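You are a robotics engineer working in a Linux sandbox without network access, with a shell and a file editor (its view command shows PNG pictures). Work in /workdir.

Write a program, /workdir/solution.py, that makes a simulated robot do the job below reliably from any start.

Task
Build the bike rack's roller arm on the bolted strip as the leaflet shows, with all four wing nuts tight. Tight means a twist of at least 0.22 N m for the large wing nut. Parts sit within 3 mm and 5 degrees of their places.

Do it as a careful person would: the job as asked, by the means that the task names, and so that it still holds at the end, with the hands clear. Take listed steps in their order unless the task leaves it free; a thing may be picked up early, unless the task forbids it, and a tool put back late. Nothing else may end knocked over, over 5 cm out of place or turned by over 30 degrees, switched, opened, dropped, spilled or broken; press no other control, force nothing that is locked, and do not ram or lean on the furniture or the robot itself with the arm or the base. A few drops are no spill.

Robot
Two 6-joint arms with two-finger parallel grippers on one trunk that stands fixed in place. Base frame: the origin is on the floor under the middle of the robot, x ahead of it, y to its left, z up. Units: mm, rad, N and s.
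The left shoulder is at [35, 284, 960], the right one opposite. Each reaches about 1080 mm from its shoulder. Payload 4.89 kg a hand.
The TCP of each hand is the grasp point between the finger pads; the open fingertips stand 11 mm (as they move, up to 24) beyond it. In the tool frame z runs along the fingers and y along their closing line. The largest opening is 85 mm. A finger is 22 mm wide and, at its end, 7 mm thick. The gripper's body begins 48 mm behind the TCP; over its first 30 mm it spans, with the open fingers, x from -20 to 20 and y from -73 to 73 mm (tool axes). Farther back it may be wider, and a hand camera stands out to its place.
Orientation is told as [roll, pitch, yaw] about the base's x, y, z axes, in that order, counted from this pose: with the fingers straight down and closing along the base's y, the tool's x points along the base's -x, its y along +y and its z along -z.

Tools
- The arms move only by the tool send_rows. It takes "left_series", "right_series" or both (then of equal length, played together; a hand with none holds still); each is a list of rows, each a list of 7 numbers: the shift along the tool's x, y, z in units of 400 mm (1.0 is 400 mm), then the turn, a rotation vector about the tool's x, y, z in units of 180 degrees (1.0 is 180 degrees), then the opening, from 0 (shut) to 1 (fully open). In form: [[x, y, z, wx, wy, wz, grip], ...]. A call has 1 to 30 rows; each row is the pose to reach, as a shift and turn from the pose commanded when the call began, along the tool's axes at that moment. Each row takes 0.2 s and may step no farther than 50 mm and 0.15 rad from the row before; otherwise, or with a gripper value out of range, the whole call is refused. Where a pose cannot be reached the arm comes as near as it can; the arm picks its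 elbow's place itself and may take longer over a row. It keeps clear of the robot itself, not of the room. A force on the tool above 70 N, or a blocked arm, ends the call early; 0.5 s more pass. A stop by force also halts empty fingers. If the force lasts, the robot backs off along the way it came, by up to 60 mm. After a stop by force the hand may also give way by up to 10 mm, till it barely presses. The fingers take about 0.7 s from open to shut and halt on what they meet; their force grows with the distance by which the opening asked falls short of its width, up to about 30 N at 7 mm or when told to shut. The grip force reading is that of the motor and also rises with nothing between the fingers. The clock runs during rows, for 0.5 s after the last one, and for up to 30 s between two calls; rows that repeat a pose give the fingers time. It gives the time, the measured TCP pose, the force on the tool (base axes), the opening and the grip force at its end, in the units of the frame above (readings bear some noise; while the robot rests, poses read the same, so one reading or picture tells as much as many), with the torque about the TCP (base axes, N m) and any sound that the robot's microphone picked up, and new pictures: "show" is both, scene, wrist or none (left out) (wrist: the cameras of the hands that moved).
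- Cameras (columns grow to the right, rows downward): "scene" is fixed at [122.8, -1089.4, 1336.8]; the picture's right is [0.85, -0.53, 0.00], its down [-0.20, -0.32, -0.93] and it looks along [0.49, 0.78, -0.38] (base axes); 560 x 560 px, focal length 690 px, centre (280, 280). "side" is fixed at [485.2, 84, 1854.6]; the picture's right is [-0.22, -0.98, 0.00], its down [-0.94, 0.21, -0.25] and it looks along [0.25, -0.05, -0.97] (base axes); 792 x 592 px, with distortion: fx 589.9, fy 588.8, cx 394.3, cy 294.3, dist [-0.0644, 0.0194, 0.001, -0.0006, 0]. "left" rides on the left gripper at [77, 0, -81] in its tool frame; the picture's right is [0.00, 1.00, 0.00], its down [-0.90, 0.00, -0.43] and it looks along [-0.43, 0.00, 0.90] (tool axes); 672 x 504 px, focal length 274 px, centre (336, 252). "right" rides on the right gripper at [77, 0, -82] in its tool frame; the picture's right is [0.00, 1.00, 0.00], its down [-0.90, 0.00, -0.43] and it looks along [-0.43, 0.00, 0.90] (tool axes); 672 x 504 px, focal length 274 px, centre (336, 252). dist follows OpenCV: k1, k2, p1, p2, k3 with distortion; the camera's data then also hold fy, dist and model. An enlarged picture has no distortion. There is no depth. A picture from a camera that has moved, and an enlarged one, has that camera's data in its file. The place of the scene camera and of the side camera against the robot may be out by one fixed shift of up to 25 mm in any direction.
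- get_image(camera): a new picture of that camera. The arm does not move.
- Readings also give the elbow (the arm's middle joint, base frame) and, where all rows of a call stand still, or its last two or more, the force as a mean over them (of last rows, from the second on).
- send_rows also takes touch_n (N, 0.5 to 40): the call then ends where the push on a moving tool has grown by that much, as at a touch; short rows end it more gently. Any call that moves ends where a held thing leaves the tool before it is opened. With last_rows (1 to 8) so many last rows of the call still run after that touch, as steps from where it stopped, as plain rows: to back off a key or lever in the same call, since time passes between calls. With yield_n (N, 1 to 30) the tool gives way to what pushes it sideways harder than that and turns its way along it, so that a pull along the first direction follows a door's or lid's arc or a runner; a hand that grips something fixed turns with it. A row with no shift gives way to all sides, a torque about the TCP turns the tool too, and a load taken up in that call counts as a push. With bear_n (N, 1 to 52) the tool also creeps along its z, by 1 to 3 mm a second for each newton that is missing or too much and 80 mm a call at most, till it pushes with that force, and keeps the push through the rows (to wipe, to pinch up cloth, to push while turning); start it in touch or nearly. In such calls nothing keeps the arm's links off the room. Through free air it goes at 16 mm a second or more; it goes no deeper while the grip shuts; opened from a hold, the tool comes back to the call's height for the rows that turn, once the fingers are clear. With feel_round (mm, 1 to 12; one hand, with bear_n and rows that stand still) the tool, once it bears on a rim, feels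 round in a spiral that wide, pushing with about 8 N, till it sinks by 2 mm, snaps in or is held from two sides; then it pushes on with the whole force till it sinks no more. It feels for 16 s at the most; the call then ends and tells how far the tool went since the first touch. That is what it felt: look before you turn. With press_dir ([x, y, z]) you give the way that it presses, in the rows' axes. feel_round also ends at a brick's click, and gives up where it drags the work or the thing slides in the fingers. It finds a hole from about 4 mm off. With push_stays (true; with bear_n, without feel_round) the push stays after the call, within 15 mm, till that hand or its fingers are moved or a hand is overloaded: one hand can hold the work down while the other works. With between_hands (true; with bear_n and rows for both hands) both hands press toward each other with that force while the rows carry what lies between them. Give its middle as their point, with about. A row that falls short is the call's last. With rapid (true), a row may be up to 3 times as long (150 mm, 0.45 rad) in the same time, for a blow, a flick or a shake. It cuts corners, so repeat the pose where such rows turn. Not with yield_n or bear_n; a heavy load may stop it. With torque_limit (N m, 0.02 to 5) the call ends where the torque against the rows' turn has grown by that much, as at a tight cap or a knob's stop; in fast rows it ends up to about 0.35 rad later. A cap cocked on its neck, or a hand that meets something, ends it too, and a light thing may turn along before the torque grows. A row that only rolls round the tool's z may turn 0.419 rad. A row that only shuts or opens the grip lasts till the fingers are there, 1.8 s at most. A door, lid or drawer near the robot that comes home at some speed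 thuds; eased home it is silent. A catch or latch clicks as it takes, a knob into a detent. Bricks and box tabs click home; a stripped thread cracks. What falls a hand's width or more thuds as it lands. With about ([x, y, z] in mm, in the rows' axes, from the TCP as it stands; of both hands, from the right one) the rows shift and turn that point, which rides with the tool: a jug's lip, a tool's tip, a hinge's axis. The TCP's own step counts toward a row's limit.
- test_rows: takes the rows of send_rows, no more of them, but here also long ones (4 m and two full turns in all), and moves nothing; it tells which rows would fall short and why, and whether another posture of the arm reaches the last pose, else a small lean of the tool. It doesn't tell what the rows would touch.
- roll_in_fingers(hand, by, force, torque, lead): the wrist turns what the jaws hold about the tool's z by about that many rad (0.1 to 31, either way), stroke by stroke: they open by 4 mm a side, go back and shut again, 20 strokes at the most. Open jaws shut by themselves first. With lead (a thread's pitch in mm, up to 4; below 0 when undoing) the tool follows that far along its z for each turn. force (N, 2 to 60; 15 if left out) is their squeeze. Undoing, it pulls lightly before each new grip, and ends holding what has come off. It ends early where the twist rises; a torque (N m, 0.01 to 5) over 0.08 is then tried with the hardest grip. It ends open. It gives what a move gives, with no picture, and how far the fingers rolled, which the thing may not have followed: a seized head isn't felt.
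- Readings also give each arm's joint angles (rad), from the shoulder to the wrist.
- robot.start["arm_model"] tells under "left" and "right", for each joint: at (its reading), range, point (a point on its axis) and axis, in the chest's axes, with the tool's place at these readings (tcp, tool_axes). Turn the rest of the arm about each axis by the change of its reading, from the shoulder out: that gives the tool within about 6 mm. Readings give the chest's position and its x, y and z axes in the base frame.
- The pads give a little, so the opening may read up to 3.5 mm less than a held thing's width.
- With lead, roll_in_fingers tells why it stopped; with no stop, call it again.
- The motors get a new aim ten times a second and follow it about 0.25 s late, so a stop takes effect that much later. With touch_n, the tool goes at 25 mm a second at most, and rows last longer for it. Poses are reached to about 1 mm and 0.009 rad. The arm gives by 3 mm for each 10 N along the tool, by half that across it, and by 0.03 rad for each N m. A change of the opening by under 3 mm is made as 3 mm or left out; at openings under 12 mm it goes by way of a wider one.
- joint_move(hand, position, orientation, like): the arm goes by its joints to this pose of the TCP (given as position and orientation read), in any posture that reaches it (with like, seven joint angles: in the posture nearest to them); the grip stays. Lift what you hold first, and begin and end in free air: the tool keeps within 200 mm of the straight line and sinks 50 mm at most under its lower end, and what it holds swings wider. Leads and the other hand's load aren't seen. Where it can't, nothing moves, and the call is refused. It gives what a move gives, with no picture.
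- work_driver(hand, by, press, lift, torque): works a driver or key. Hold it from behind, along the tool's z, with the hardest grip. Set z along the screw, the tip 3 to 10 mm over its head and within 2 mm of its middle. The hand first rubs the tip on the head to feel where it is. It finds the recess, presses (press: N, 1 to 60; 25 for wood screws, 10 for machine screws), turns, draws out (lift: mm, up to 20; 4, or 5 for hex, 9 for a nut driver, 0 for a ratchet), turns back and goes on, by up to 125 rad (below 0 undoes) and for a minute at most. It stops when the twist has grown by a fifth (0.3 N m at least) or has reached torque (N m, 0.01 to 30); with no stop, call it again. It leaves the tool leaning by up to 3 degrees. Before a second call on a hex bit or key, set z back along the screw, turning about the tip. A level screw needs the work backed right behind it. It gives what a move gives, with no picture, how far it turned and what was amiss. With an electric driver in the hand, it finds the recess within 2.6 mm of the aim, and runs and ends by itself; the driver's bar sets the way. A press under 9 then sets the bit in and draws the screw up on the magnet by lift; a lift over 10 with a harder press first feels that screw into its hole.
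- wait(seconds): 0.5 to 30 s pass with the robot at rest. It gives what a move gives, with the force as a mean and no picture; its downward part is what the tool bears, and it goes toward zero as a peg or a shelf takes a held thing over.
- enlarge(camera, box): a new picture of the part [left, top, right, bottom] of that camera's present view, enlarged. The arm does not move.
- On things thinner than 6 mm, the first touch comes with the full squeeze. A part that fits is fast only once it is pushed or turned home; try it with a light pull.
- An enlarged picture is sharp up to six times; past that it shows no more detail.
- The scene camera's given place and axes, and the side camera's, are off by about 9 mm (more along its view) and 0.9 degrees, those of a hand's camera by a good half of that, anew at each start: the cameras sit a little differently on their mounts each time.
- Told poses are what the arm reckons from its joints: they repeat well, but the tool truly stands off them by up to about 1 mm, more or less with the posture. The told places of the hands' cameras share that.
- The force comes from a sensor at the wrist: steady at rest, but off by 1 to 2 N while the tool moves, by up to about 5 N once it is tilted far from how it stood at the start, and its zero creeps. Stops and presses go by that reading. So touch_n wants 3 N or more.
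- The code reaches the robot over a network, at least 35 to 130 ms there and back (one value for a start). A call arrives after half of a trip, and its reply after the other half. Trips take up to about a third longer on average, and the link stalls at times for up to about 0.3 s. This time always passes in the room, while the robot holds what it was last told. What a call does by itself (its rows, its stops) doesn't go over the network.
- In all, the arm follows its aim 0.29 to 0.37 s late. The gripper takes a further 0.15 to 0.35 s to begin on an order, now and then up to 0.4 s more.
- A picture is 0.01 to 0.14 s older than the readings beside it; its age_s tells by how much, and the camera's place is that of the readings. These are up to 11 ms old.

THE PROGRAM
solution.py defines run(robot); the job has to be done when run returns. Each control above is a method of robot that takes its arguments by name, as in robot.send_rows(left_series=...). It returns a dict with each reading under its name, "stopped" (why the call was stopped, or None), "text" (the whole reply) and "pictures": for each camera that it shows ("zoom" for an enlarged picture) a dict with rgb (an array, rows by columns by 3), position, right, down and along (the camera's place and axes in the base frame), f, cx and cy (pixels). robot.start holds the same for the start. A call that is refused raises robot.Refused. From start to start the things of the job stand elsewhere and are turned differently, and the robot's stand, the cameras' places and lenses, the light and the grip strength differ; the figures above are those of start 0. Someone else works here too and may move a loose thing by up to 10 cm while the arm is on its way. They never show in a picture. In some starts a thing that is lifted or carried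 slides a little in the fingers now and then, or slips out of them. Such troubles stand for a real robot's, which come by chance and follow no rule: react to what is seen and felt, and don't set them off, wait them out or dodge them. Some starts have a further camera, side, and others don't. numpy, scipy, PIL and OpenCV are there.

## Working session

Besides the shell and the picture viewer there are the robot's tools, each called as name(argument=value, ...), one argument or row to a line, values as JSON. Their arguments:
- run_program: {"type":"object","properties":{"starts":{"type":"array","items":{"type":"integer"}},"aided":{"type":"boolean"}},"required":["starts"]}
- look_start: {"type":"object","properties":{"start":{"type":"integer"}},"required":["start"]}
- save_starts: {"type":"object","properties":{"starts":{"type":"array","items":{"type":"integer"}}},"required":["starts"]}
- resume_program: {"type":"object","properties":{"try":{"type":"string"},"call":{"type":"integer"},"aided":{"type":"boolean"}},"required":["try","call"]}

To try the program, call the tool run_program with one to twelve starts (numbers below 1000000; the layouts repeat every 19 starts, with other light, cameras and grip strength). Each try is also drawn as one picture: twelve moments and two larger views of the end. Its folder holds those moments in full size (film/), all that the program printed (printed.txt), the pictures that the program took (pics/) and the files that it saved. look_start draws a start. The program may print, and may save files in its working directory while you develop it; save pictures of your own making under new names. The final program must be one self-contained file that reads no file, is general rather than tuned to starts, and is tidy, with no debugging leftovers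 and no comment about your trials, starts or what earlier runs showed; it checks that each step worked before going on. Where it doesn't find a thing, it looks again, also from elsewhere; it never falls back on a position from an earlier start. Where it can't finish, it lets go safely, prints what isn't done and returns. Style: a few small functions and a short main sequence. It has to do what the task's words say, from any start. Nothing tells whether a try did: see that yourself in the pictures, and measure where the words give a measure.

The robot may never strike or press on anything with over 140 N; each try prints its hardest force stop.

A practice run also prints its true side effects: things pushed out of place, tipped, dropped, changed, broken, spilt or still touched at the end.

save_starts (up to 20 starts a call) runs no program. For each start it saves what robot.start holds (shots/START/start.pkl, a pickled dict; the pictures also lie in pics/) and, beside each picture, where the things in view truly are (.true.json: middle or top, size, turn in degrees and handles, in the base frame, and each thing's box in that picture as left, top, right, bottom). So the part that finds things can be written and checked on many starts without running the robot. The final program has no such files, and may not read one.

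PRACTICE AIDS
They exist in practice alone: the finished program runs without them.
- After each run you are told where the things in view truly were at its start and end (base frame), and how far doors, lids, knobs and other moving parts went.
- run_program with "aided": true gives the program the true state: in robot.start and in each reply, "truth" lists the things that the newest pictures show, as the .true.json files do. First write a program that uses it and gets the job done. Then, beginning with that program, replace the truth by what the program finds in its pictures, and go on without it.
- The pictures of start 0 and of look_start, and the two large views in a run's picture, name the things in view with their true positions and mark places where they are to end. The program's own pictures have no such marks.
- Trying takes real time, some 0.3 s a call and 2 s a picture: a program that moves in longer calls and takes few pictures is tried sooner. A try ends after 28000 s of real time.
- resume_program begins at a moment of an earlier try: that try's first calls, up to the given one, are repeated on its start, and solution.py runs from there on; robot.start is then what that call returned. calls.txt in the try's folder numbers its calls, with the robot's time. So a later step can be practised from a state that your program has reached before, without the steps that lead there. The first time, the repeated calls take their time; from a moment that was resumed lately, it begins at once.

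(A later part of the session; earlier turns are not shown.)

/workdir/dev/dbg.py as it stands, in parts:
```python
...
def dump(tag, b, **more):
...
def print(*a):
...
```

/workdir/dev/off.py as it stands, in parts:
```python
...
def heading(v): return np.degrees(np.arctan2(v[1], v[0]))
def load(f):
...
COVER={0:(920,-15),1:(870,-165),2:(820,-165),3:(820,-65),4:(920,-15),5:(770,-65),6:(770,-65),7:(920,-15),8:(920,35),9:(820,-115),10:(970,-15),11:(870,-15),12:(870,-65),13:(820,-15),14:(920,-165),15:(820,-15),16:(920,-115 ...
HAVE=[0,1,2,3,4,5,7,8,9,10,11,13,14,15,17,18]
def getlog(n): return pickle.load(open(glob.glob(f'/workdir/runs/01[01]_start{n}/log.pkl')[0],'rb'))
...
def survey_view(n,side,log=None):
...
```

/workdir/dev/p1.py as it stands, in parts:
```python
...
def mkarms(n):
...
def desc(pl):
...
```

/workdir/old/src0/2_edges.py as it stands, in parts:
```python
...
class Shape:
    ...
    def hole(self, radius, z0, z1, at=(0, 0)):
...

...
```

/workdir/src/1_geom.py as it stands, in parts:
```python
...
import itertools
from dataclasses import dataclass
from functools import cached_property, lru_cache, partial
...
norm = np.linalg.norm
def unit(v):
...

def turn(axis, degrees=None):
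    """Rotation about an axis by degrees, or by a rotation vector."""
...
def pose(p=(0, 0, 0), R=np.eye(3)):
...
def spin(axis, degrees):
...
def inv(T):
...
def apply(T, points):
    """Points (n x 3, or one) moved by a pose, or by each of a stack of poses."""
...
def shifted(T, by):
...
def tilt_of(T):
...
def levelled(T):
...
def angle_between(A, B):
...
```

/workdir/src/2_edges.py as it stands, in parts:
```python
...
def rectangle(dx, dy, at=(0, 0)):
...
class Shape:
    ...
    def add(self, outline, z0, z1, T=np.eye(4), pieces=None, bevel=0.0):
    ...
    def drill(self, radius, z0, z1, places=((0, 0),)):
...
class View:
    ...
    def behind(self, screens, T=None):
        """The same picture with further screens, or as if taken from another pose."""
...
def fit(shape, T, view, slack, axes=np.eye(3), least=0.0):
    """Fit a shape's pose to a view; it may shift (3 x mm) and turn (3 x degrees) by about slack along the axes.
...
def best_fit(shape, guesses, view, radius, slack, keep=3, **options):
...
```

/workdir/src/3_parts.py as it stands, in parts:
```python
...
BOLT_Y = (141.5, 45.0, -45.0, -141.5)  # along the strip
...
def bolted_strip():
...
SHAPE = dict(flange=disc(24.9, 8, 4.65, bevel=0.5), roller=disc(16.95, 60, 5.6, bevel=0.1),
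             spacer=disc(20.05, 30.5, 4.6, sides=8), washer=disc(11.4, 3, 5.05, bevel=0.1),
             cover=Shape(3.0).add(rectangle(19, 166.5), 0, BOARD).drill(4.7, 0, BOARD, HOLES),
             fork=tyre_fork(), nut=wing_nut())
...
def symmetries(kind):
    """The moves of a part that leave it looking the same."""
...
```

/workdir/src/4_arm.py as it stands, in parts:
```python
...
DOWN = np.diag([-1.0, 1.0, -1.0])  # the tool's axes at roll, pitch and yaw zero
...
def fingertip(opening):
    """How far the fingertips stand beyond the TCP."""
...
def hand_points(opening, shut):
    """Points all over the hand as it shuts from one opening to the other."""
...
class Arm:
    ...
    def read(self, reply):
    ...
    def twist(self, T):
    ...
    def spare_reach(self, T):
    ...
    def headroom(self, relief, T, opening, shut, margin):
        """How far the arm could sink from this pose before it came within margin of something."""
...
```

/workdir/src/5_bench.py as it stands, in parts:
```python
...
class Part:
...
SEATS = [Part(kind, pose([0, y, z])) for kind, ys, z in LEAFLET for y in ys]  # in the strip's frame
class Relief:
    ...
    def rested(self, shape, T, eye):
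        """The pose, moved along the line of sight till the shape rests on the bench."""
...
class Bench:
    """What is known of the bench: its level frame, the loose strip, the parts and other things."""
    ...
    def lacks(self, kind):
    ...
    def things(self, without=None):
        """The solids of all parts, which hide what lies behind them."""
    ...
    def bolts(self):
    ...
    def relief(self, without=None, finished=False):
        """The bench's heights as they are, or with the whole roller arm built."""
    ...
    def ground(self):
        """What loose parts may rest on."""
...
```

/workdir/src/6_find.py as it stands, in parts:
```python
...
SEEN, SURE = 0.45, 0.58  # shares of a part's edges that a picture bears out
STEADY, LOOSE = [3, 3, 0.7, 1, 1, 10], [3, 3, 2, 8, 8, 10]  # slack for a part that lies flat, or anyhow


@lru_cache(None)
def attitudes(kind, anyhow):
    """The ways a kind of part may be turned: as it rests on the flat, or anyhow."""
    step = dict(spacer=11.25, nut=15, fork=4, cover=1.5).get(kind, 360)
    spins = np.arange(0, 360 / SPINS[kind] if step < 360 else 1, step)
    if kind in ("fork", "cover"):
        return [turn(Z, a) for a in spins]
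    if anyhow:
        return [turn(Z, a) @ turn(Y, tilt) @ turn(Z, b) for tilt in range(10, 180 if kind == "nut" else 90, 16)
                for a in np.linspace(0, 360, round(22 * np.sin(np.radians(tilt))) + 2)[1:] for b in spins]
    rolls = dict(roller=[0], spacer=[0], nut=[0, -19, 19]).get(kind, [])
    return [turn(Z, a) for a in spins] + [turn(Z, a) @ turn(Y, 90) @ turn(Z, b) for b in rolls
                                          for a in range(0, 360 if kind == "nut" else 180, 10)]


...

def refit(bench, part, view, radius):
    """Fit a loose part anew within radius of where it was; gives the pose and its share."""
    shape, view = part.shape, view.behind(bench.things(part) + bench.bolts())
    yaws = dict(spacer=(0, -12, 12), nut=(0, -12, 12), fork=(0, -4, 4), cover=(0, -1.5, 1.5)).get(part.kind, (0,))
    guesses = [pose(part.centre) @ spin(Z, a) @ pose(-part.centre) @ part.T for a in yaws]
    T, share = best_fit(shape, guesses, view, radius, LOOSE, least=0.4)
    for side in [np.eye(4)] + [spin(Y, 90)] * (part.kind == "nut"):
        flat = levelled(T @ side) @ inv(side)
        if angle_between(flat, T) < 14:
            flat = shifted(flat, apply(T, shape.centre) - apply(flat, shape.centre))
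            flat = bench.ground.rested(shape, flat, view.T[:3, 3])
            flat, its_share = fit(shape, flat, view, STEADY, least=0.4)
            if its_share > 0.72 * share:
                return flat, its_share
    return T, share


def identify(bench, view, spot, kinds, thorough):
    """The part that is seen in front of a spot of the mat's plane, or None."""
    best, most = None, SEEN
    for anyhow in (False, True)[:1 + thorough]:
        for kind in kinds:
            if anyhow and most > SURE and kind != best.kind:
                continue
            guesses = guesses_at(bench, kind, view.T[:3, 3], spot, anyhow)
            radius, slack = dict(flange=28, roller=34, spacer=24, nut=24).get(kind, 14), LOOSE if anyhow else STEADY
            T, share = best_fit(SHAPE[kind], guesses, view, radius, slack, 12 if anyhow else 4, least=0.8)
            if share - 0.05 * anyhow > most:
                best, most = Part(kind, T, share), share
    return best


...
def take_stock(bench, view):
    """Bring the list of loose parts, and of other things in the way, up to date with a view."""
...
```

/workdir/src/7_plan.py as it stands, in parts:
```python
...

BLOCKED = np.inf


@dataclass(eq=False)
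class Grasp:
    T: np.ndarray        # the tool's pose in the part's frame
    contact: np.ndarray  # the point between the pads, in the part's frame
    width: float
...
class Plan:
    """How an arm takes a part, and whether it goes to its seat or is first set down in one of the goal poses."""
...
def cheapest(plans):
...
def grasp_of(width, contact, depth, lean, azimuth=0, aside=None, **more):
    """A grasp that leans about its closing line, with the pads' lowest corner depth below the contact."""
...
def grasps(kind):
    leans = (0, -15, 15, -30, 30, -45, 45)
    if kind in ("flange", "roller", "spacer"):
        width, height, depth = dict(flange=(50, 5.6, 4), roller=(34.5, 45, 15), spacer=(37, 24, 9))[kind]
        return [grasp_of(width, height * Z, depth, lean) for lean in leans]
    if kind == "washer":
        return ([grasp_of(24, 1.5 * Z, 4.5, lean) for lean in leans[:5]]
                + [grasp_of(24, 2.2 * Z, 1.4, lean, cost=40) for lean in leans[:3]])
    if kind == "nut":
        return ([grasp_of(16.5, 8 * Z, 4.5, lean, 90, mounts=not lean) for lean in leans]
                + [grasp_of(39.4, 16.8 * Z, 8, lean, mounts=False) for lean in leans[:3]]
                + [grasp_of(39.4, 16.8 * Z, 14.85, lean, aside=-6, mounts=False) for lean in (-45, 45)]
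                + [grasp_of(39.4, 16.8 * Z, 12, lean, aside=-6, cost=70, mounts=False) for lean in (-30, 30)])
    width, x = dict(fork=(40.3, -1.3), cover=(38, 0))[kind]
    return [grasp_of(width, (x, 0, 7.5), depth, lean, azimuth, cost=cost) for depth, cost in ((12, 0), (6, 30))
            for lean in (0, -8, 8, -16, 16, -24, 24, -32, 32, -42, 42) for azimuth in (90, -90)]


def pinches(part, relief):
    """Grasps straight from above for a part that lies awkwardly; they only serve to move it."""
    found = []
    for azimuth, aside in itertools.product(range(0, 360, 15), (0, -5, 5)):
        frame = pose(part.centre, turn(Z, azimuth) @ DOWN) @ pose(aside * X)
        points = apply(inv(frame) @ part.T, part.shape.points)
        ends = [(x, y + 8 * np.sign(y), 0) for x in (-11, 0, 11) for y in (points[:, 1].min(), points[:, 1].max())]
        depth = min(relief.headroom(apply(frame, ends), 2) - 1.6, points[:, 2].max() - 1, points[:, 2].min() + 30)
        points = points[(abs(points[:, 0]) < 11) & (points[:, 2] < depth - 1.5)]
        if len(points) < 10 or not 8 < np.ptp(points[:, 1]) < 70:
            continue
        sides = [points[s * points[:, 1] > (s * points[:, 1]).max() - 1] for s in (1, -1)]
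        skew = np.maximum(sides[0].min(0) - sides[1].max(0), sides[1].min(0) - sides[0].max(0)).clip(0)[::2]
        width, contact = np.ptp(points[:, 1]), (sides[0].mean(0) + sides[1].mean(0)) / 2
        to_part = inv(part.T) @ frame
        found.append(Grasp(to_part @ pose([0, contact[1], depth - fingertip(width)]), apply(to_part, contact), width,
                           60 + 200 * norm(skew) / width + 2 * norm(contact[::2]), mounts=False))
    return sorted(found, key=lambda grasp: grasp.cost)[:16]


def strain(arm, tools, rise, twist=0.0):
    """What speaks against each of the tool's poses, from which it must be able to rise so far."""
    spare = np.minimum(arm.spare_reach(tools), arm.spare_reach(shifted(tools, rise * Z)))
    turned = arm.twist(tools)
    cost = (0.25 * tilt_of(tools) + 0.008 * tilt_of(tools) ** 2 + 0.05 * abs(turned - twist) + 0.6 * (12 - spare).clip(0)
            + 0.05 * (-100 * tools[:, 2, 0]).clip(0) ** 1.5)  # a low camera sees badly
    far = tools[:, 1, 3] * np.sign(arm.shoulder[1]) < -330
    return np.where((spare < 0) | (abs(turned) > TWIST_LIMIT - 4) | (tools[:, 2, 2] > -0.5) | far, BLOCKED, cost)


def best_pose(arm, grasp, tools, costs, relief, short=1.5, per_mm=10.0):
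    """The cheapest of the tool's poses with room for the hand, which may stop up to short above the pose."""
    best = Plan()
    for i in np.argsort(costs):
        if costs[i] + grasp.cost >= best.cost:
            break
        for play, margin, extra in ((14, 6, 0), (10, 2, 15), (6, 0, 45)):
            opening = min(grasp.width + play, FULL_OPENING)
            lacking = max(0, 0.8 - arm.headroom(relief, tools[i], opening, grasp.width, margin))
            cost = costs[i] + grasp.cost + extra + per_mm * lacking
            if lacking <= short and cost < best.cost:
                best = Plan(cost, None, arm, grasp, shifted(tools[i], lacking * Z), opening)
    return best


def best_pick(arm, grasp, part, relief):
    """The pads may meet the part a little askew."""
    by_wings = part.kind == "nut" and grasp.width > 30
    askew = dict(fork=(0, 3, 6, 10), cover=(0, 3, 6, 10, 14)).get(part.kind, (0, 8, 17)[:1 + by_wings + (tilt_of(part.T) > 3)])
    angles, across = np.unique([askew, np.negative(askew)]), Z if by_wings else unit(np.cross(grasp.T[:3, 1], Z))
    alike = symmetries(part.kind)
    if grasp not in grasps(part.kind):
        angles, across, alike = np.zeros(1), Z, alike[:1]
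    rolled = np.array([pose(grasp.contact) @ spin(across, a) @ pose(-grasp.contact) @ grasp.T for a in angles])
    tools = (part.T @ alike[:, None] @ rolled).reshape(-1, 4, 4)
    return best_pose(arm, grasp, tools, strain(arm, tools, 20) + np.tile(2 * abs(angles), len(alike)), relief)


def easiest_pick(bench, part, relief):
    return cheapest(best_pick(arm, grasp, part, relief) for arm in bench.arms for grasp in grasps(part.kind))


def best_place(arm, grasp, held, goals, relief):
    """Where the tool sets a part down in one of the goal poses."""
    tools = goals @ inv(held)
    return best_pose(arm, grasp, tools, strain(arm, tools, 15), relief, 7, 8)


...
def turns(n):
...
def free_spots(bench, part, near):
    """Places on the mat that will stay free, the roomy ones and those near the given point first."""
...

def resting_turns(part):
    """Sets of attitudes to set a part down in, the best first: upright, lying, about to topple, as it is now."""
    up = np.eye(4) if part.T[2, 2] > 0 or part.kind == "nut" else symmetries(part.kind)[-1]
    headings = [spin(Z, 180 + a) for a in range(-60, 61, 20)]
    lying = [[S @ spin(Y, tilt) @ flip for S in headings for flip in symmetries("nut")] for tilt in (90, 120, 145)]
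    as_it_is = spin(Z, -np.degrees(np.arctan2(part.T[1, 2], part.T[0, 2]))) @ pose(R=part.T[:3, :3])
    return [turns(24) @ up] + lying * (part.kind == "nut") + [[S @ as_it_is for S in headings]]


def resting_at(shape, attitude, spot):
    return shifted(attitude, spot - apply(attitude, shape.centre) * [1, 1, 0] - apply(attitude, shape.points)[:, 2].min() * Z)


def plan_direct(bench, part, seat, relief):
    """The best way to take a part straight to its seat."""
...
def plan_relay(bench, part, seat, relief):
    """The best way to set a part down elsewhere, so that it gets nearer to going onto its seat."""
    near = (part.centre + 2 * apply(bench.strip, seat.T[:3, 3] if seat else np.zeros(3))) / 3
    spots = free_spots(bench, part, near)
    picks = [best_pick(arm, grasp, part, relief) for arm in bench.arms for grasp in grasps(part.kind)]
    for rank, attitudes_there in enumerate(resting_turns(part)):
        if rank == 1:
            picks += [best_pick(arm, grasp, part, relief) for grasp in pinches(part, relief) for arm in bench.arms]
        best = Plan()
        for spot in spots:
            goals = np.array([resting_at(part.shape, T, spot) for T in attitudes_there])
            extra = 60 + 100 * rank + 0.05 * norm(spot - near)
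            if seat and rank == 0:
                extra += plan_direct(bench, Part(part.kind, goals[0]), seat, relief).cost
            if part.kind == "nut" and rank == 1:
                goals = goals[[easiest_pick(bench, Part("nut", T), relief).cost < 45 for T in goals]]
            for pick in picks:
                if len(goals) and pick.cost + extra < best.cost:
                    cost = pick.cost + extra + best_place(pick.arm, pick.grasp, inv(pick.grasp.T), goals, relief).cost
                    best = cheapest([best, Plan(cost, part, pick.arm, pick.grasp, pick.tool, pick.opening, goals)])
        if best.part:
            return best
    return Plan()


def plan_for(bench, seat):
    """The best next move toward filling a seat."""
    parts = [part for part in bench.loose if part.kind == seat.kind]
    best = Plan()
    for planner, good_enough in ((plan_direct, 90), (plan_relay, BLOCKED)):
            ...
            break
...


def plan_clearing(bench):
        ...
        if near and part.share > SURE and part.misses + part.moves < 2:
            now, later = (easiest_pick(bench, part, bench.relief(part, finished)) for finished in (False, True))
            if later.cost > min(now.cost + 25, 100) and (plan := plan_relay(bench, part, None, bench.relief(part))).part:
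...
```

```bash
cd /workdir && cat > dev/n1.py <<'EOF'
exec(open('dev/p1.py').read().split("if __name__")[0])
for n in HAVE:
  arms=mkarms(n); B=pose([COVER[n][0]-100,COVER[n][1],752]); out=[]
  for k,T in pickle.load(open(f'tmp/stock{n}.pkl','rb')):
    if k!='nut': continue
    p=Part(k,T); c=apply(inv(B),p.centre)
    sp=max(a.spare_reach(pose(p.centre+35*Z,DOWN)) for a in arms)
    out.append('(%4d,%4d,%2d) h%4d r%3d e%3d sp%4d'%(*c,heading(T[:3,2]),np.degrees(np.arcsin(T[2,1])),np.degrees(np.arcsin(T[2,2])),sp))
  print('%2d'%n,' | '.join(out))
EOF
OMP_NUM_THREADS=1 timeout 500 python3 dev/n1.py
```

```text
 0 (-148,-429, 8) h  84 r  0 e  0 sp 308 | (  52,-204, 8) h -68 r  0 e  0 sp  82 | (-160,-314, 8) h-165 r  0 e  0 sp 314 | ( -64,-267, 7) h  76 r  0 e  0 sp 211
 1 ( -70,-385, 8) h-146 r  0 e  0 sp 267 | (-146,-435, 8) h-168 r  0 e  0 sp 329 | (-103,-112, 8) h-164 r  0 e  0 sp 297 | ( -77,-247, 8) h -23 r  0 e  0 sp 287
 2 (-149,-404, 8) h 113 r  0 e  0 sp 390 | (-121,-114, 7) h  86 r  0 e  0 sp 364 | ( -61,-340, 8) h  99 r  0 e  0 sp 315 | ( -18,-447, 8) h  10 r  0 e  0 sp 250
 3 ( -55,-410, 8) h -91 r  0 e  0 sp 314 | (-151,-255, 7) h 116 r  0 e  0 sp 404 | (-150,-356, 5) h-178 r 13 e  6 sp 413 | ( -62,-216, 7) h 157 r  0 e -1 sp 307
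 4 (-114,-378, 8) h  85 r  0 e  0 sp 274 | (  98,-207, 8) h   7 r  0 e  0 sp  37 | ( -73,-259, 7) h-104 r  0 e  0 sp 218 | (-165,-378, 7) h  16 r  0 e  0 sp 326
 5 ( -51,-106, 7) h-102 r  0 e  0 sp 309 | (-125,-279, 7) h -91 r  0 e  0 sp 432 | ( -47,-277, 7) h-117 r  0 e  0 sp 353 | (  49,-280, 8) h-170 r  0 e  0 sp 256
 7 ( -85,-416, 8) h  12 r  0 e  0 sp 245 | (  36,-265, 8) h 179 r  0 e  0 sp 109 | (-196,-334,-4) h  44 r 21 e  6 sp 355 | (-126,-443, 7) h 163 r  0 e  0 sp 286
 8 ( -54,-422, 8) h 114 r  0 e  0 sp 214 | (-139,-113, 7) h -74 r  0 e  0 sp 211 | (-145,-285, 7) h  24 r  0 e  0 sp 282 | ( 126,-358, 8) h-127 r  1 e  0 sp  26
 9 (-135,-419, 8) h-124 r  0 e  1 sp 384 | ( -67,-431, 8) h  88 r  0 e  0 sp 314 | (-125,-285, 7) h-142 r  0 e  0 sp 386 | (-112,-173, 8) h -61 r  0 e  0 sp 358
10 (-113,-398, 8) h  76 r  0 e  0 sp 223 | (-159, -47, 7) h 173 r  0 e  0 sp 177 | ( -80,-448, 8) h   0 r  0 e  0 sp 188 | (  -4,-449, 8) h -18 r  0 e  0 sp 112
11 (-147,-431, 8) h  87 r  0 e  0 sp 358 | (-150,-266, 7) h-174 r  0 e  1 sp 345 | ( 112,-309, 8) h  52 r  0 e  0 sp  90 | (  10,-467,-1) h 179 r-18 e  0 sp 197
13 ( -68,-362, 8) h  37 r  0 e -1 sp 328 | (-144,-358, 8) h 139 r  0 e -1 sp 404 | (-151,-251, 7) h-121 r  0 e  0 sp 391 | (-195, -83, 0) h-172 r  0 e-62 sp 357
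14 (-108,-336, 8) h-163 r  1 e  0 sp 263 | (-158, -50, 7) h 172 r 17 e  1 sp 285 | ( -45,-360, 8) h  27 r 16 e  0 sp 197 | (-145,-447, 9) h 129 r 14 e -1 sp 276
15 (-139,-415, 8) h -86 r  0 e  0 sp 401 | ( -59,-172, 8) h  35 r  0 e  0 sp 276 | ( 101,-259, 8) h -51 r  0 e  0 sp 143 | (   0,-451, 8) h 156 r  0 e  0 sp 258
17 (-165,-315, 8) h -67 r  0 e  0 sp 324 | (-147,-389, 8) h -36 r  0 e  0 sp 293 | (-198,-112,-2) h 145 r -1 e-44 sp 343 | (  10,-448, 8) h -37 r  0 e  0 sp 124
18 (-162,-419, 8) h  39 r -1 e  0 sp 362 | (-143,-240, 7) h  72 r  0 e  0 sp 351 | (-143,-330, 8) h  -7 r  0 e  0 sp 353 | ( -47,-329, 8) h   4 r  0 e  0 sp 257
```

```bash
cd /workdir && cat dev/rolls.py; for s in 0 1 5; do python3 dev/rolls.py runs/015_start$s/log.txt | cut -c1-900; done
```

```text
import sys,re
for f in sys.argv[1:]:
    out=''
    for l in open(f):
        if '=== seat' in l and 'nut' in l: out+='\n'+f[5:15]+' '+l.split()[4]+': '
        m=re.search(r'roll (\S+) (\{.*\}) (STOPPED)? twist (\S+) \[(.*?)\] F \[(.*?)\] M \[.*, \((\S+)\)\] w (\S+)',l)
        if m:
            d,o,st,tw,p,F,M,w=m.groups()
            if 'bear' in o: out+=f'\n  start({d}) z{p.split()[2]} M{M} | '
            elif d in('180','90') and not st and abs(float(M))<0.06: out+='.' if d=='180' else ','
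            else: out+=f' {"S" if st else ""}{float(tw):.0f}:{M}'+('' if w=='16.80' else f'w{w[:4]}')
    print(out)

015_start0 16: 
  start(321.66) z142.5 M0.06 |  -160:0.06w15.5. -160:0.06w15.5... -160:0.06w15.5 -160:0.06w15.5 -159:0.06w15.5 -70:0.06w15.5,, -160:0.06w15.5 S-33:-0.03w15.9 -34:0.32w15.9 -36:0.44w16.3
015_start0 17: 
  start(312.81) z141.8 M0.05 | ... -159:0.06w16.6.. -159:0.06w16.6.., -159:0.06w16.6 S-30:-0.07w15.5 -32:0.1w15.5 -34:0.11w15.5 -36:0.11w15.5 -38:0.08w15.5 -40:0.12w15.5 -42:0.12w15.5 -44:0.14w15.5 -46:0.15w15.5 -48:0.15w15.5 -50:0.16w15.5 -52:0.18w15.9 -54:0.17w15.9 -56:0.2w15.9 -58:0.19w15.9 -60:0.19w15.9 -62:0.23w15.9 -63:0.25w15.9 -66:0.27w15.9 -68:0.26w15.9 -70:0.28w15.9 -71:0.3w15.9 -73:0.31w15.9 -75:0.34w15.9 -77:0.34w15.9 -79:0.35w15.9
015_start0 18: 
  start(324.33) z144.7 M-0.01 | 
  start(-324.33) z145. M-0.04 | 
  start(324.01) z141.9 M0.01 | .........,, S-22:-0.12w15.5 -23:0.08w15.5 -25:0.06w15.5 -27:0.08w15.5 -29:0.11w15.5 -31:0.07w15.5 -33:0.09w15.5 -35:0.11w15.5 -37:0.08w15.5 -39:0.11w15.5 -41:0.12w15.5 -43:0.13w15.9 -45:0.13w15.9 -47:0.14w15.9 -49:0.16w15.9 -51:0.18w15.9 -53:0.19w15.9 -55:0.19w15.9 -57:0.22w15.9 -59:0.23w15.9 -61:0.27w15.9 -63:0.24w15.9 -65:0.31w15.9 -67:0.3w15.9 -69:0.3w15.9 -71:0.39w15.9
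015_start0 19: 

015_start1 16: 
  start(319.64) z145.4 M0.02 | 
  start(-319.64) z145.4 M0.0 | 
  start(319.96) z142.5 M0.03 | .........,,, S-139:-0.18w15.6 -139:0.21w15.6 -141:0.32w15.9 -143:0.51w15.9
015_start1 17: 
  start(311.63) z143. M0.04 | .........,,, -160:0.13 S19:-0.11 17:0.1 15:0.11 13:0.1 11:0.11 9:0.1 8:0.08 5:0.08 3:0.04 1:0.02w16.5 -1:-0.01w16.5 -3:-0.04w16.5 -5:-0.03w15.9 -7:0.07w15.9 -9:0.13w15.6 -11:0.15w15.6 -13:0.13w15.6 -15:0.16w15.6 -16:0.18w15.6 -18:0.17w15.6 -20:0.19w15.6 -22:0.21w15.6 -25:0.24w15.6 -26:0.22w15.6 -28:0.24w15.6 -30:0.25w15.9
015_start1 18: 
  start(319.00) z142.7 M0.03 | .........,, S-34:-0.09w15.6 -35:0.06w15.6 -37:0.07w15.6 -39:0.08w15.6 -41:0.1w15.6 -43:0.1w15.6 -45:0.11w15.6 -47:0.09w15.6 -49:0.1w15.6 -51:0.11w15.6 -53:0.12w15.6 -55:0.11w15.6 -57:0.12w15.6 -59:0.14w15.6 -61:0.16w15.6 -63:0.15w15.6 -65:0.16w15.6 -67:0.15w15.6 -69:0.19w15.6 -71:0.2w15.6 -73:0.23w15.6 -74:0.21w15.6 -77:0.26w15.6 -78:0.19w15.9 -80:0.26w15.9 -82:0.31w15.9
015_start1 19: 

015_start5 16: 
  start(312.99) z143.8 M0.04 | ... -159:0.06w16.7.....,,, S-153:-0.14w15.6 -154:0.2w15.6 -156:0.31w16.0 -158:0.55w16.0
015_start5 17: 
  start(320.21) z141.7 M0.05 |  -160:0.06w16.7. -160:0.06w16.7. -159:0.07w16.7 -160:0.06w16.7 -160:0.07w16.7 -160:0.07w16.7 -160:0.06w16.7 -70:0.08w16.7 -159:0.06w16.7 S0:-0.06w16.7 -1:0.08w16.7 -3:0.1w16.7 -6:0.1w16.7 -7:0.07w16.7 -9:0.05w16.7 -11:0.03w16.3 -13:0.01w16.3 -16:0.0w16.0 -18:0.02w16.0 -20:0.09w15.6 -21:0.09w15.6 -23:0.11w15.6 -26:0.1w15.6 -27:0.1w15.6 -29:0.11w15.6 -32:0.14w15.6 -33:0.15w15.6 -36:0.13w15.6 -38:0.18w15.6 -40:0.16w15.6 -42:0.21w15.6 -43:0.21w15.6 -46:0.2w15.6 -47:0.2w15.6 -49:0.23w16.0
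015_start5 18: 
  start(324.22) z143. M0.08 |  -160:0.09w16.7 -160:0.06w16.7 -160:0.06w16.7 -160:0.08w16.7 -160:0.06w16.7 -160:0.07w16.7 -160:0.07w16.7 -160:0.08w16.7 -160:0.09w16.7 -70:0.08w16.7 -160:0.1w16.7 S17:-0.05w16.7 16:0.12w16.7 14:0.15w16.7 12:0.12w16.7 10:0.12w16.7 8:0.11w16.7 6:0.1w16.7 4:0.08w16.7 2:0.07w16.3 -0:0.04w16.3 -2:0.0w16.0 -4:0.03w16.0 -6:0.12w15.6 -8:0.13w15.6 -10:0.15w15.6 -12:0.14w15.6 -14:0.15w15.6 -16:0.17w15.6 -18:0.17w15.6 -20:0.15w15.6 -22:0.12w15.6 -24:0.12w15.6 -26:0.14w15.6 -28:0.16w15.6 -30:0.13w15.6 -32:0.16w15.6
015_start5 19: 
```

```bash
cd /workdir && python3 - <<'EOF'
import re
p='src/6_find.py'; s=open(p).read()
old=s[s.index('def refit('):s.index('def identify(')]
new='''def rests_near(part):
    """The poses in which the part could rest on the flat with about its present heading, the nearest first."""
    centre, poses = part.shape.centre, []
    for side in [np.eye(4)] + [spin(Z, roll) @ spin(Y, 90) for roll in ROLLS.get(part.kind, ())]:
        flat = levelled(part.T @ side) @ inv(side)
        if flat[2, 2] > -0.9 or part.kind != "nut":
            poses.append(shifted(flat, part.centre - apply(flat, centre)))
    return sorted(poses, key=partial(angle_between, part.T))


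def refit(bench, part, view, radius):
    """Fit a loose part anew within radius of where it was; gives the pose and its share."""
    shape, view = part.shape, view.behind(bench.things(part) + bench.bolts())
    yaws = dict(spacer=(0, -12, 12), nut=(0, -12, 12), fork=(0, -4, 4), cover=(0, -1.5, 1.5)).get(part.kind, (0,))
    starts = [part.T] + [T for T in rests_near(part) if 5 < angle_between(T, part.T) < 42]
    guesses = [pose(part.centre) @ spin(Z, a) @ pose(-part.centre) @ T for a in yaws for T in starts]
    T, share = best_fit(shape, guesses, view, radius, LOOSE, 2 + len(starts), least=0.4)
    flat = rests_near(Part(part.kind, T))[0]
    if angle_between(flat, T) < 14:
        flat, its_share = fit(shape, bench.ground.rested(shape, flat, view.T[:3, 3]), view, STEADY, least=0.4)
        if its_share > 0.75 * share:
            return flat, its_share
    return T, share


'''
s=s.replace(old,new)
s=s.replace('''    rolls = dict(roller=[0], spacer=[0], nut=[0, -19, 19]).get(kind, [])
    return [turn(Z, a) for a in spins] + [turn(Z, a) @ turn(Y, 90) @ turn(Z, b) for b in rolls
''','''    return [turn(Z, a) for a in spins] + [turn(Z, a) @ turn(Y, 90) @ turn(Z, b) for b in ROLLS.get(kind, ())
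''')
s=s.replace('''  # slack for a part that lies flat, or anyhow
''','''  # slack for a part that lies flat, or anyhow
ROLLS = dict(roller=[0], spacer=[0], nut=[0, -18.5, 18.5])  # how a part on its side may be turned about its hole
''')
open(p,'w').write(s)
EOF
cat > dev/f9.py <<'EOF'
exec(open('dev/off.py').read())
BOTH=bolted_strip().add(rectangle(19,166.5,(100,0)),12,27).drill(4.7,12,27,[(100,y) for y in BOLT_Y])
ims=[]
for n in map(int,sys.argv[1:]):
  log=getlog(n); bench=None; t0=time.time(); LOG=[]
  for side in ('left','right'):
    v=survey_view(n,side,log); B=pose([COVER[n][0]-100,COVER[n][1],752])
    T,s=best_fit(BOTH,[B],v,6,[3,3,3,.3,.3,1])
    v.T=shifted(v.T,B[:3,3]-T[:3,3])
    if bench is None: bench=Bench(B,[])
    take_stock(bench,v)
  print(n,round(time.time()-t0,1),[k for k in SHAPE if bench.lacks(k)],' '.join(f'{p.share:.2f}r{np.degrees(np.arcsin(p.T[2,1])):.0f}e{np.degrees(np.arcsin(p.T[2,2])):.0f}' for p in bench.loose if p.kind=='nut'),'| min other %.2f'%min(p.share for p in bench.loose if p.kind!='nut'),len(bench.loose))
  pickle.dump([(p.kind,p.T) for p in bench.loose if p.share>.5],open(f'tmp/stock{n}.pkl','wb'))
EOF
OMP_NUM_THREADS=1 timeout 550 python3 dev/f9.py 0 1 2 3 4 5 7 8 9 10 11 13 14 15 17 18
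```

```text
0 19.6 [] 0.64r0e-0 0.61r1e0 0.69r1e1 0.79r-1e-1 | min other 0.67 20
1 14.0 ['nut'] 0.66r0e-0 0.67r0e1 0.51r-19e-1 0.80r-0e0 | min other 0.68 20
2 13.6 ['nut'] 0.66r0e-1 0.69r-0e0 0.65r0e0 0.55r-1e1 | min other 0.67 20
3 6.8 [] 0.65r1e0 0.82r1e-1 0.59r19e1 0.79r-0e-1 | min other 0.61 20
4 11.2 [] 0.61r-0e1 0.66r0e1 0.89r1e1 0.66r0e0 | min other 0.62 20
5 15.6 [] 0.61r0e0 0.73r-1e1 0.77r0e0 0.73r11e-9 | min other 0.65 20
7 20.7 ['nut'] 0.60r-0e-0 0.69r0e-0 0.55r20e-0 0.59r-0e-1 | min other 0.66 20
8 12.2 ['nut'] 0.67r-0e-1 0.63r0e0 0.73r0e-1 0.54r2e-1 | min other 0.67 20
9 12.7 [] 0.67r0e1 0.61r-1e-1 0.79r0e1 0.76r-0e-0 | min other 0.66 20
10 22.5 ['nut'] 0.63r-0e1 0.72r1e0 0.54r-0e1 0.62r-1e0 | min other 0.64 20
11 21.9 ['nut'] 0.73r0e-1 0.80r0e2 0.61r0e-1 0.50r-19e-0 | min other 0.61 20
13 23.1 ['flange', 'nut'] 0.55r-19e-1 0.65r0e-1 0.73r-1e0 0.57r-0e-62 | min other 0.56 20
14 18.0 [] 0.77r17e1 0.70r18e1 0.60r17e0 0.63r18e-1 | min other 0.48 21
15 21.2 [] 0.66r0e-0 0.79r0e1 0.65r1e0 0.62r1e-1 | min other 0.65 20
17 21.7 ['nut'] 0.63r-18e1 0.64r-1e-1 0.63r-2e-44 0.56r-1e-0 | min other 0.66 20
18 10.9 [] 0.62r-1e-1 0.76r1e-1 0.63r-18e-1 0.69r-0e-0 | min other 0.72 20
```

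```bash
cd /workdir && python3 - <<'EOF'
p='src/7_plan.py'; s=open(p).read()
old=s[s.index('    if kind == "nut":\n        return ([grasp_of(16.5'):s.index('    width, x = dict(fork')]
s=s.replace(old,'''    if kind == "nut":
        return ([grasp_of(16.5, 8 * Z, 4.5, lean, 90, mounts=not lean) for lean in leans[:5]]
                + [grasp_of(39.4, 16.8 * Z, 8, lean, mounts=False) for lean in leans[:3]])
''')
old=s[s.index('def pinches('):s.index('def strain(')]
s=s.replace(old,'''def pinches(part, relief):
    """Grasps from above for a nut that is not upright: across the tips of its wings, or else along its hole."""
    found = []
    for (line, width, contact, cheeks, cost), way in itertools.product(NUT_PINCHES * (part.kind == "nut"), (1, -1)):
        x, y, z = way * part.T[:3, :3] @ line
        frame = pose(apply(part.T, contact), turn(Z, np.degrees(np.arctan2(-x, y))))
        slope, leaning = np.degrees(np.arcsin(z)), []
        for lean, roll in itertools.product((0, -12, 12, -24, 24), (0, slope / 3, slope / 1.5, slope)):
            tool = frame @ spin(X, roll) @ grasp_of(width, 0 * Z, 10, lean, aside=abs(lean) / 4).T
            sunk = 0.5 - relief.headroom(apply(tool, hand_points(round(width) + 10, round(width))))
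            tool = tool @ pose(-max(sunk, 0) / np.cos(np.radians(tilt_of(tool))) * Z)
            on_pads = apply(inv(tool) @ part.T, cheeks)
            overlap = np.minimum(fingertip(width) - on_pads[..., 2], 11 - abs(on_pads[..., 0])).mean(1).min()
            if overlap > 1.2 and abs(slope - roll) < 22:
                leaning.append((lean, Grasp(inv(part.T) @ tool, contact, width, cost + 25 * max(0, 4 - overlap), False)))
        for _, alike in itertools.groupby(leaning, key=lambda entry: entry[0]):
            found.append(min((grasp for _, grasp in alike), key=lambda grasp: grasp.cost))
    return found


''')
open(p,'w').write(s)
EOF
```

```text
(no output)
```

```bash
cd /workdir && python3 - <<'EOF'
p='src/7_plan.py'; s=open(p).read()
def rep(a,b,new):
    global s
    i=s.index(a); j=s.index(b,i); s=s[:i]+new+s[j:]
rep('    if kind == "nut":\n        return ([grasp_of(16.5','    width, x = dict(fork','''    if kind == "nut":
        return [grasp_of(16.5, 8 * Z, 4.5, lean, 90, mounts=not lean) for lean in leans[:5]]
''')
rep('def pinches(','def strain(','''def pinch(part, relief, style, way, lean, roll):
    """A grasp of a nut from above that reaches as low as it can; roll is how far it follows the nut's slope."""
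    line, width, contact, cheeks, cost = style
    x, y, z = way * part.T[:3, :3] @ line
    slope = np.degrees(np.arcsin(np.clip(z, -1, 1)))
    tool = pose(apply(part.T, contact), turn(Z, np.degrees(np.arctan2(-x, y))) @ turn(X, roll * np.clip(slope, -30, 30)))
    tool = tool @ grasp_of(width, 0 * Z, 10, lean, aside=abs(lean) / 4).T
    swept = np.vstack([hand_points(round(width) + play, round(width)) for play in (0, 10)])
    tool = tool @ pose(max(0, CLEARANCE - relief.headroom(apply(tool, swept))) / tool[2, 2] * Z)
    on_pads = apply(inv(tool) @ part.T, cheeks)
    overlap = np.minimum(fingertip(width) - on_pads[..., 2], 11 - abs(on_pads[..., 0])).max(1).min()
    holds = overlap > 1.8 and abs(slope) * (1 - roll) < 22
    return Grasp(inv(part.T) @ tool, contact, width, cost + 20 * max(0, 4 - overlap) + 5 * roll if holds else BLOCKED, False)


def pinches(part, relief):
    """Grasps that serve to move a nut however it lies: across the tips of its wings, or else along its hole."""
    styles = [(BY_WINGS, lean) for lean in (0, -12, 12, -24, 24)] + [(BY_ENDS, 0)]
    return [min((pinch(part, relief, style, way, lean, roll) for roll in (0, 0.33, 0.67, 1)), key=lambda grasp: grasp.cost)
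            for style, lean in styles * (part.kind == "nut") for way in (1, -1)]


''')
s=s.replace('''BLOCKED = np.inf
''','''BLOCKED = np.inf
CLEARANCE = 0.5  # of the fingertips over the mat

# Ways to pinch a nut: the closing line, the width, the point between the pads, the faces they must meet, the cost.
BY_WINGS = (Y, 39.8, 16.8 * Z, [[(x, y, z) for x in (-2, 2) for z in (14, 19.5)] for y in (19.7, -19.7)], 0)
BY_ENDS = (Z, 20.8, 10.2 * Z, [[(x, y, 13) for x in (-2, 2)] for y in (7, -7)], 150)
''')
s=s.replace('(tools[:, 2, 2] > -0.5)','(tilt > 68)').replace('''    turned = arm.twist(tools)
    cost = (0.25 * tilt_of(tools) + 0.008 * tilt_of(tools) ** 2 +''','''    turned, tilt = arm.twist(tools), np.degrees(np.arccos(np.clip(-tools[:, 2, 2], -1, 1)))
    cost = (0.25 * tilt + 0.008 * tilt ** 2 +''')
s=s.replace('max(0, 0.8 - arm.headroom(','max(0, CLEARANCE - arm.headroom(')
rep('def best_pick(','def best_place(','''def best_pick(arm, grasp, part, relief):
    """The pads may meet the part a little askew."""
    askew = dict(fork=(0, 3, 6, 10), cover=(0, 3, 6, 10, 14)).get(part.kind, (0, 8) if tilt_of(part.T) > 3 else (0,))
    angles, across, alike = np.unique([askew, np.negative(askew)]), unit(np.cross(grasp.T[:3, 1], Z)), symmetries(part.kind)
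    rolled = np.array([pose(grasp.contact) @ spin(across, a) @ pose(-grasp.contact) @ grasp.T for a in angles])
    tools = (part.T @ alike[:, None] @ rolled).reshape(-1, 4, 4)
    return best_pose(arm, grasp, tools, strain(arm, tools, 20) + np.tile(2 * abs(angles), len(alike)), relief)


def all_picks(bench, part, relief):
    plans = [best_pick(arm, grasp, part, relief) for arm in bench.arms for grasp in grasps(part.kind)]
    for grasp, arm in itertools.product(pinches(part, relief), bench.arms):
        tools = (part.T @ grasp.T)[None]
        plans.append(best_pose(arm, grasp, tools, strain(arm, tools, 20), relief, 0.6))
    return sorted((plan for plan in plans if plan.cost < BLOCKED), key=lambda plan: plan.cost)


''')
rep('def resting_turns(','def resting_at(','''def resting_turns(part):
    """Sets of attitudes to set a part down in, the best first.

    A nut may be let go at a slant, from which it rights itself; or else on its side, or about to fall on it."""
    if part.kind != "nut":
        return [turns(24) @ symmetries(part.kind)[0 if part.T[2, 2] > 0 else -1]]
    wings_to_robot = [spin(Z, 180 + a) for a in range(-60, 61, 20)]
    return [[S @ spin(Y, tilt) @ flip for tilt in tilts for S in headings for flip in symmetries("nut")]
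            for tilts, headings in (((0, 24), turns(24)), ((90,), wings_to_robot), ((120,), wings_to_robot))]


''')
rep('    spots = free_spots(bench, part, near)\n','def plan_for(','''    spots, picks = free_spots(bench, part, near), all_picks(bench, part, relief)
    for rank, attitudes_there in enumerate(resting_turns(part)):
        best = Plan()
        for spot in spots:
            goals = np.array([resting_at(part.shape, T, spot) for T in attitudes_there])
            extra = 60 + 100 * rank + 0.05 * norm(spot - near)
            if seat and rank == 0:
                extra += plan_direct(bench, Part(part.kind, goals[0]), seat, relief).cost
            for pick in itertools.takewhile(lambda pick: pick.cost + extra < best.cost, picks):
                cost = pick.cost + extra + best_place(pick.arm, pick.grasp, inv(pick.grasp.T), goals, relief).cost
                best = cheapest([best, replace(pick, cost=cost, part=part, goals=goals)])
        if best.part:
            return best
    return Plan()


''')
s=s.replace('now, later = (easiest_pick(bench, part, bench.relief(part, finished)) for','now, later = (cheapest(all_picks(bench, part, bench.relief(part, finished))) for')
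open(p,'w').write(s)
p='src/1_geom.py'; s=open(p).read(); s=s.replace('import dataclass','import dataclass, replace'); open(p,'w').write(s)
EOF
cat > dev/p3.py <<'EOF'
exec(open('dev/p1.py').read().split("if __name__")[0])
for n in map(int,sys.argv[1:]):
  arms=mkarms(n); B=pose([COVER[n][0]-100,COVER[n][1],752]); bench=Bench(B,arms); t0=time.time()
  bench.loose=[Part(k,T) for k,T in pickle.load(open(f'tmp/stock{n}.pkl','rb')) if k=='nut']; bench.mounted=SEATS[:-4]; out=[]
  for part in list(bench.loose):
    s=''
    for k in range(3):
        rel=bench.relief(part); pl=plan_relay(bench,part,SEATS[-1],rel); s+=desc(pl)
        if not pl.part: break
        pc=best_place(pl.arm,pl.grasp,inv(pl.grasp.T),pl.goals,rel); T=pc.tool@inv(pl.grasp.T)
        s+='g%.0f>t%.0f tw%.0f n%.0f(%d,%d) '%(pl.grasp.cost,tilt_of(pc.tool),pl.arm.twist(pc.tool),np.degrees(np.arccos(T[2,2])),*apply(inv(B),T[:3,3])[:2])
        T=rests_near(Part('nut',T))[0]; part.T=bench.ground.rested(part.shape,T,T[:3,3]+1000*Z)
        if T[2,2]>.9: break
    out.append(s); bench.loose.remove(part)
  print(n,'%.0fs'%(time.time()-t0),'| '.join(out))
EOF
OMP_NUM_THREADS=1 timeout 550 python3 dev/p3.py 0 1 2 3 4 5 7 8 9 10 11 13 14 15 17 18
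```

```text
0 1s r121/t12Pg0>t54 tw-2 n24(-145,-225) | r125/t12Pg0>t54 tw-50 n24(71,-254) | r117/t12Pg0>t53 tw-2 n24(-145,-225) | r129/t0Pg0>t67 tw-26 n24(-103,-179) 
1 1s r121/t12Pg0>t54 tw-2 n24(-145,-226) | r118/t12Pg0>t53 tw-1 n24(-145,-251) | r164/t0Pg18>t68 tw-64 n24(-108,-129) | r133/t24Pg0>t42 tw6 n24(-110,-175) 
2 1s r117/t12Pg0>t55 tw-1 n24(-79,-251) | r122/t12Pg0>t54 tw-17 n24(-102,-203) | r119/t12Pg0>t54 tw-1 n24(-79,-251) | r125/t24Pg0>t41 tw-1 n24(-79,-251) 
3 1s r136/t12Po10g0>t54 tw-3 n24(-57,-301) | l121/t12Pg0>t55 tw-78 n24(-109,-128) | r167/t0Pg22>t67 tw9 n24(-79,-298) | r119/t12Pg0>t55 tw-5 n24(-79,-251) 
4 1s r136/t12Po10g0>t53 tw-2 n24(-145,-225) | r176/t0Pg0>t1 tw113 n90(97,-185) r129/t0Pg0>t66 tw-57 n24(70,-254) | r120/t12Pg0>t53 tw-15 n24(-79,-252) | r123/t12Pg0>t54 tw-15 n24(-79,-252) 
5 1s BLOCKED| r119/t12Pg0>t53 tw1 n24(-123,-250) | r135/t24Po10g0>t42 tw2 n24(-79,-250) | r268/t0Pg31>t15 tw6 n90(81,-250) r116/t12Pg0>t54 tw1 n24(-79,-250) 
7 1s r124/t12Pg0>t54 tw-15 n24(-79,-252) | r119/t12Pg0>t54 tw-15 n24(-79,-252) | r224/t13Pg43>t66 tw-24 n24(-103,-204) | r116/t12Pg0>t55 tw-15 n24(-79,-252) 
8 1s r120/t12Pg0>t55 tw-26 n24(-58,-253) | r122/t12Pg0>t54 tw-29 n24(-102,-203) | r125/t12Pg0>t55 tw-28 n24(-102,-203) | r121/t12Pg0>t55 tw-55 n24(71,-254) 
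9 1s r118/t12Pg0>t53 tw-11 n24(-57,-227) | r119/t12Pg0>t55 tw-3 n24(-57,-251) | r118/t12Pg0>t53 tw-2 n24(-79,-276) | r123/t12Pg0>t54 tw-4 n24(-101,-226) 
10 1s r120/t12Pg0>t53 tw-24 n24(-80,-253) | r119/t12Pg0>t54 tw-26 n24(-102,-203) | r131/t24Pg0>t41 tw-1 n24(-88,-250) | r193/t12Po6g0>t54 tw-1 n24(-88,-250) 
11 1s r120/t12Pg0>t55 tw-7 n24(-57,-251) | r114/t12Pg0>t52 tw-1 n24(-79,-250) | r130/t0Pg0>t67 tw-36 n24(71,-254) | r127/t17Pg3>t54 tw-7 n24(-79,-251) 
13 1s r219/t12Pg42>t56 tw-20 n24(-58,-228) | r117/t12Pg0>t55 tw-15 n24(-57,-227) | r117/t12Pg0>t54 tw-1 n24(-79,-250) | r310/t24Pg41>t38 tw-31 n90(-97,-207) l117/t12Pg0>t54 tw-57 n24(-108,-154) 
14 1s r129/t0Pg2>t66 tw-7 n24(-101,-177) | r134/t0Pg5>t66 tw-27 n24(-103,-129) | r130/t0Pg0>t67 tw-18 n24(-81,-254) | r128/t0Pg2>t68 tw-18 n24(-81,-254) 
15 1s r119/t12Pg0>t54 tw-1 n24(-79,-250) | l183/t0Po6g5>t65 tw-70 n24(-109,-153) | r123/t12Pg0>t54 tw-1 n24(-79,-250) | r131/t12Po10g0>t55 tw-7 n24(-79,-251) 
17 1s r148/t0Pg10>t66 tw-25 n24(-104,-204) | r133/t24Pg0>t43 tw-3 n24(-88,-248) | r597/t20Pg184>t24 tw40 n90(-100,-135) r120/t12Pg0>t54 tw-18 n24(-102,-203) | r133/t24Pg0>t42 tw9 n24(65,-250) 
18 1s r121/t12Pg0>t55 tw-11 n24(-57,-227) | r122/t12Pg0>t55 tw-3 n24(-79,-251) | r238/t12Pg39>t56 tw4 n24(-88,-248) | r124/t12Pg0>t54 tw3 n24(-79,-250) 
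```

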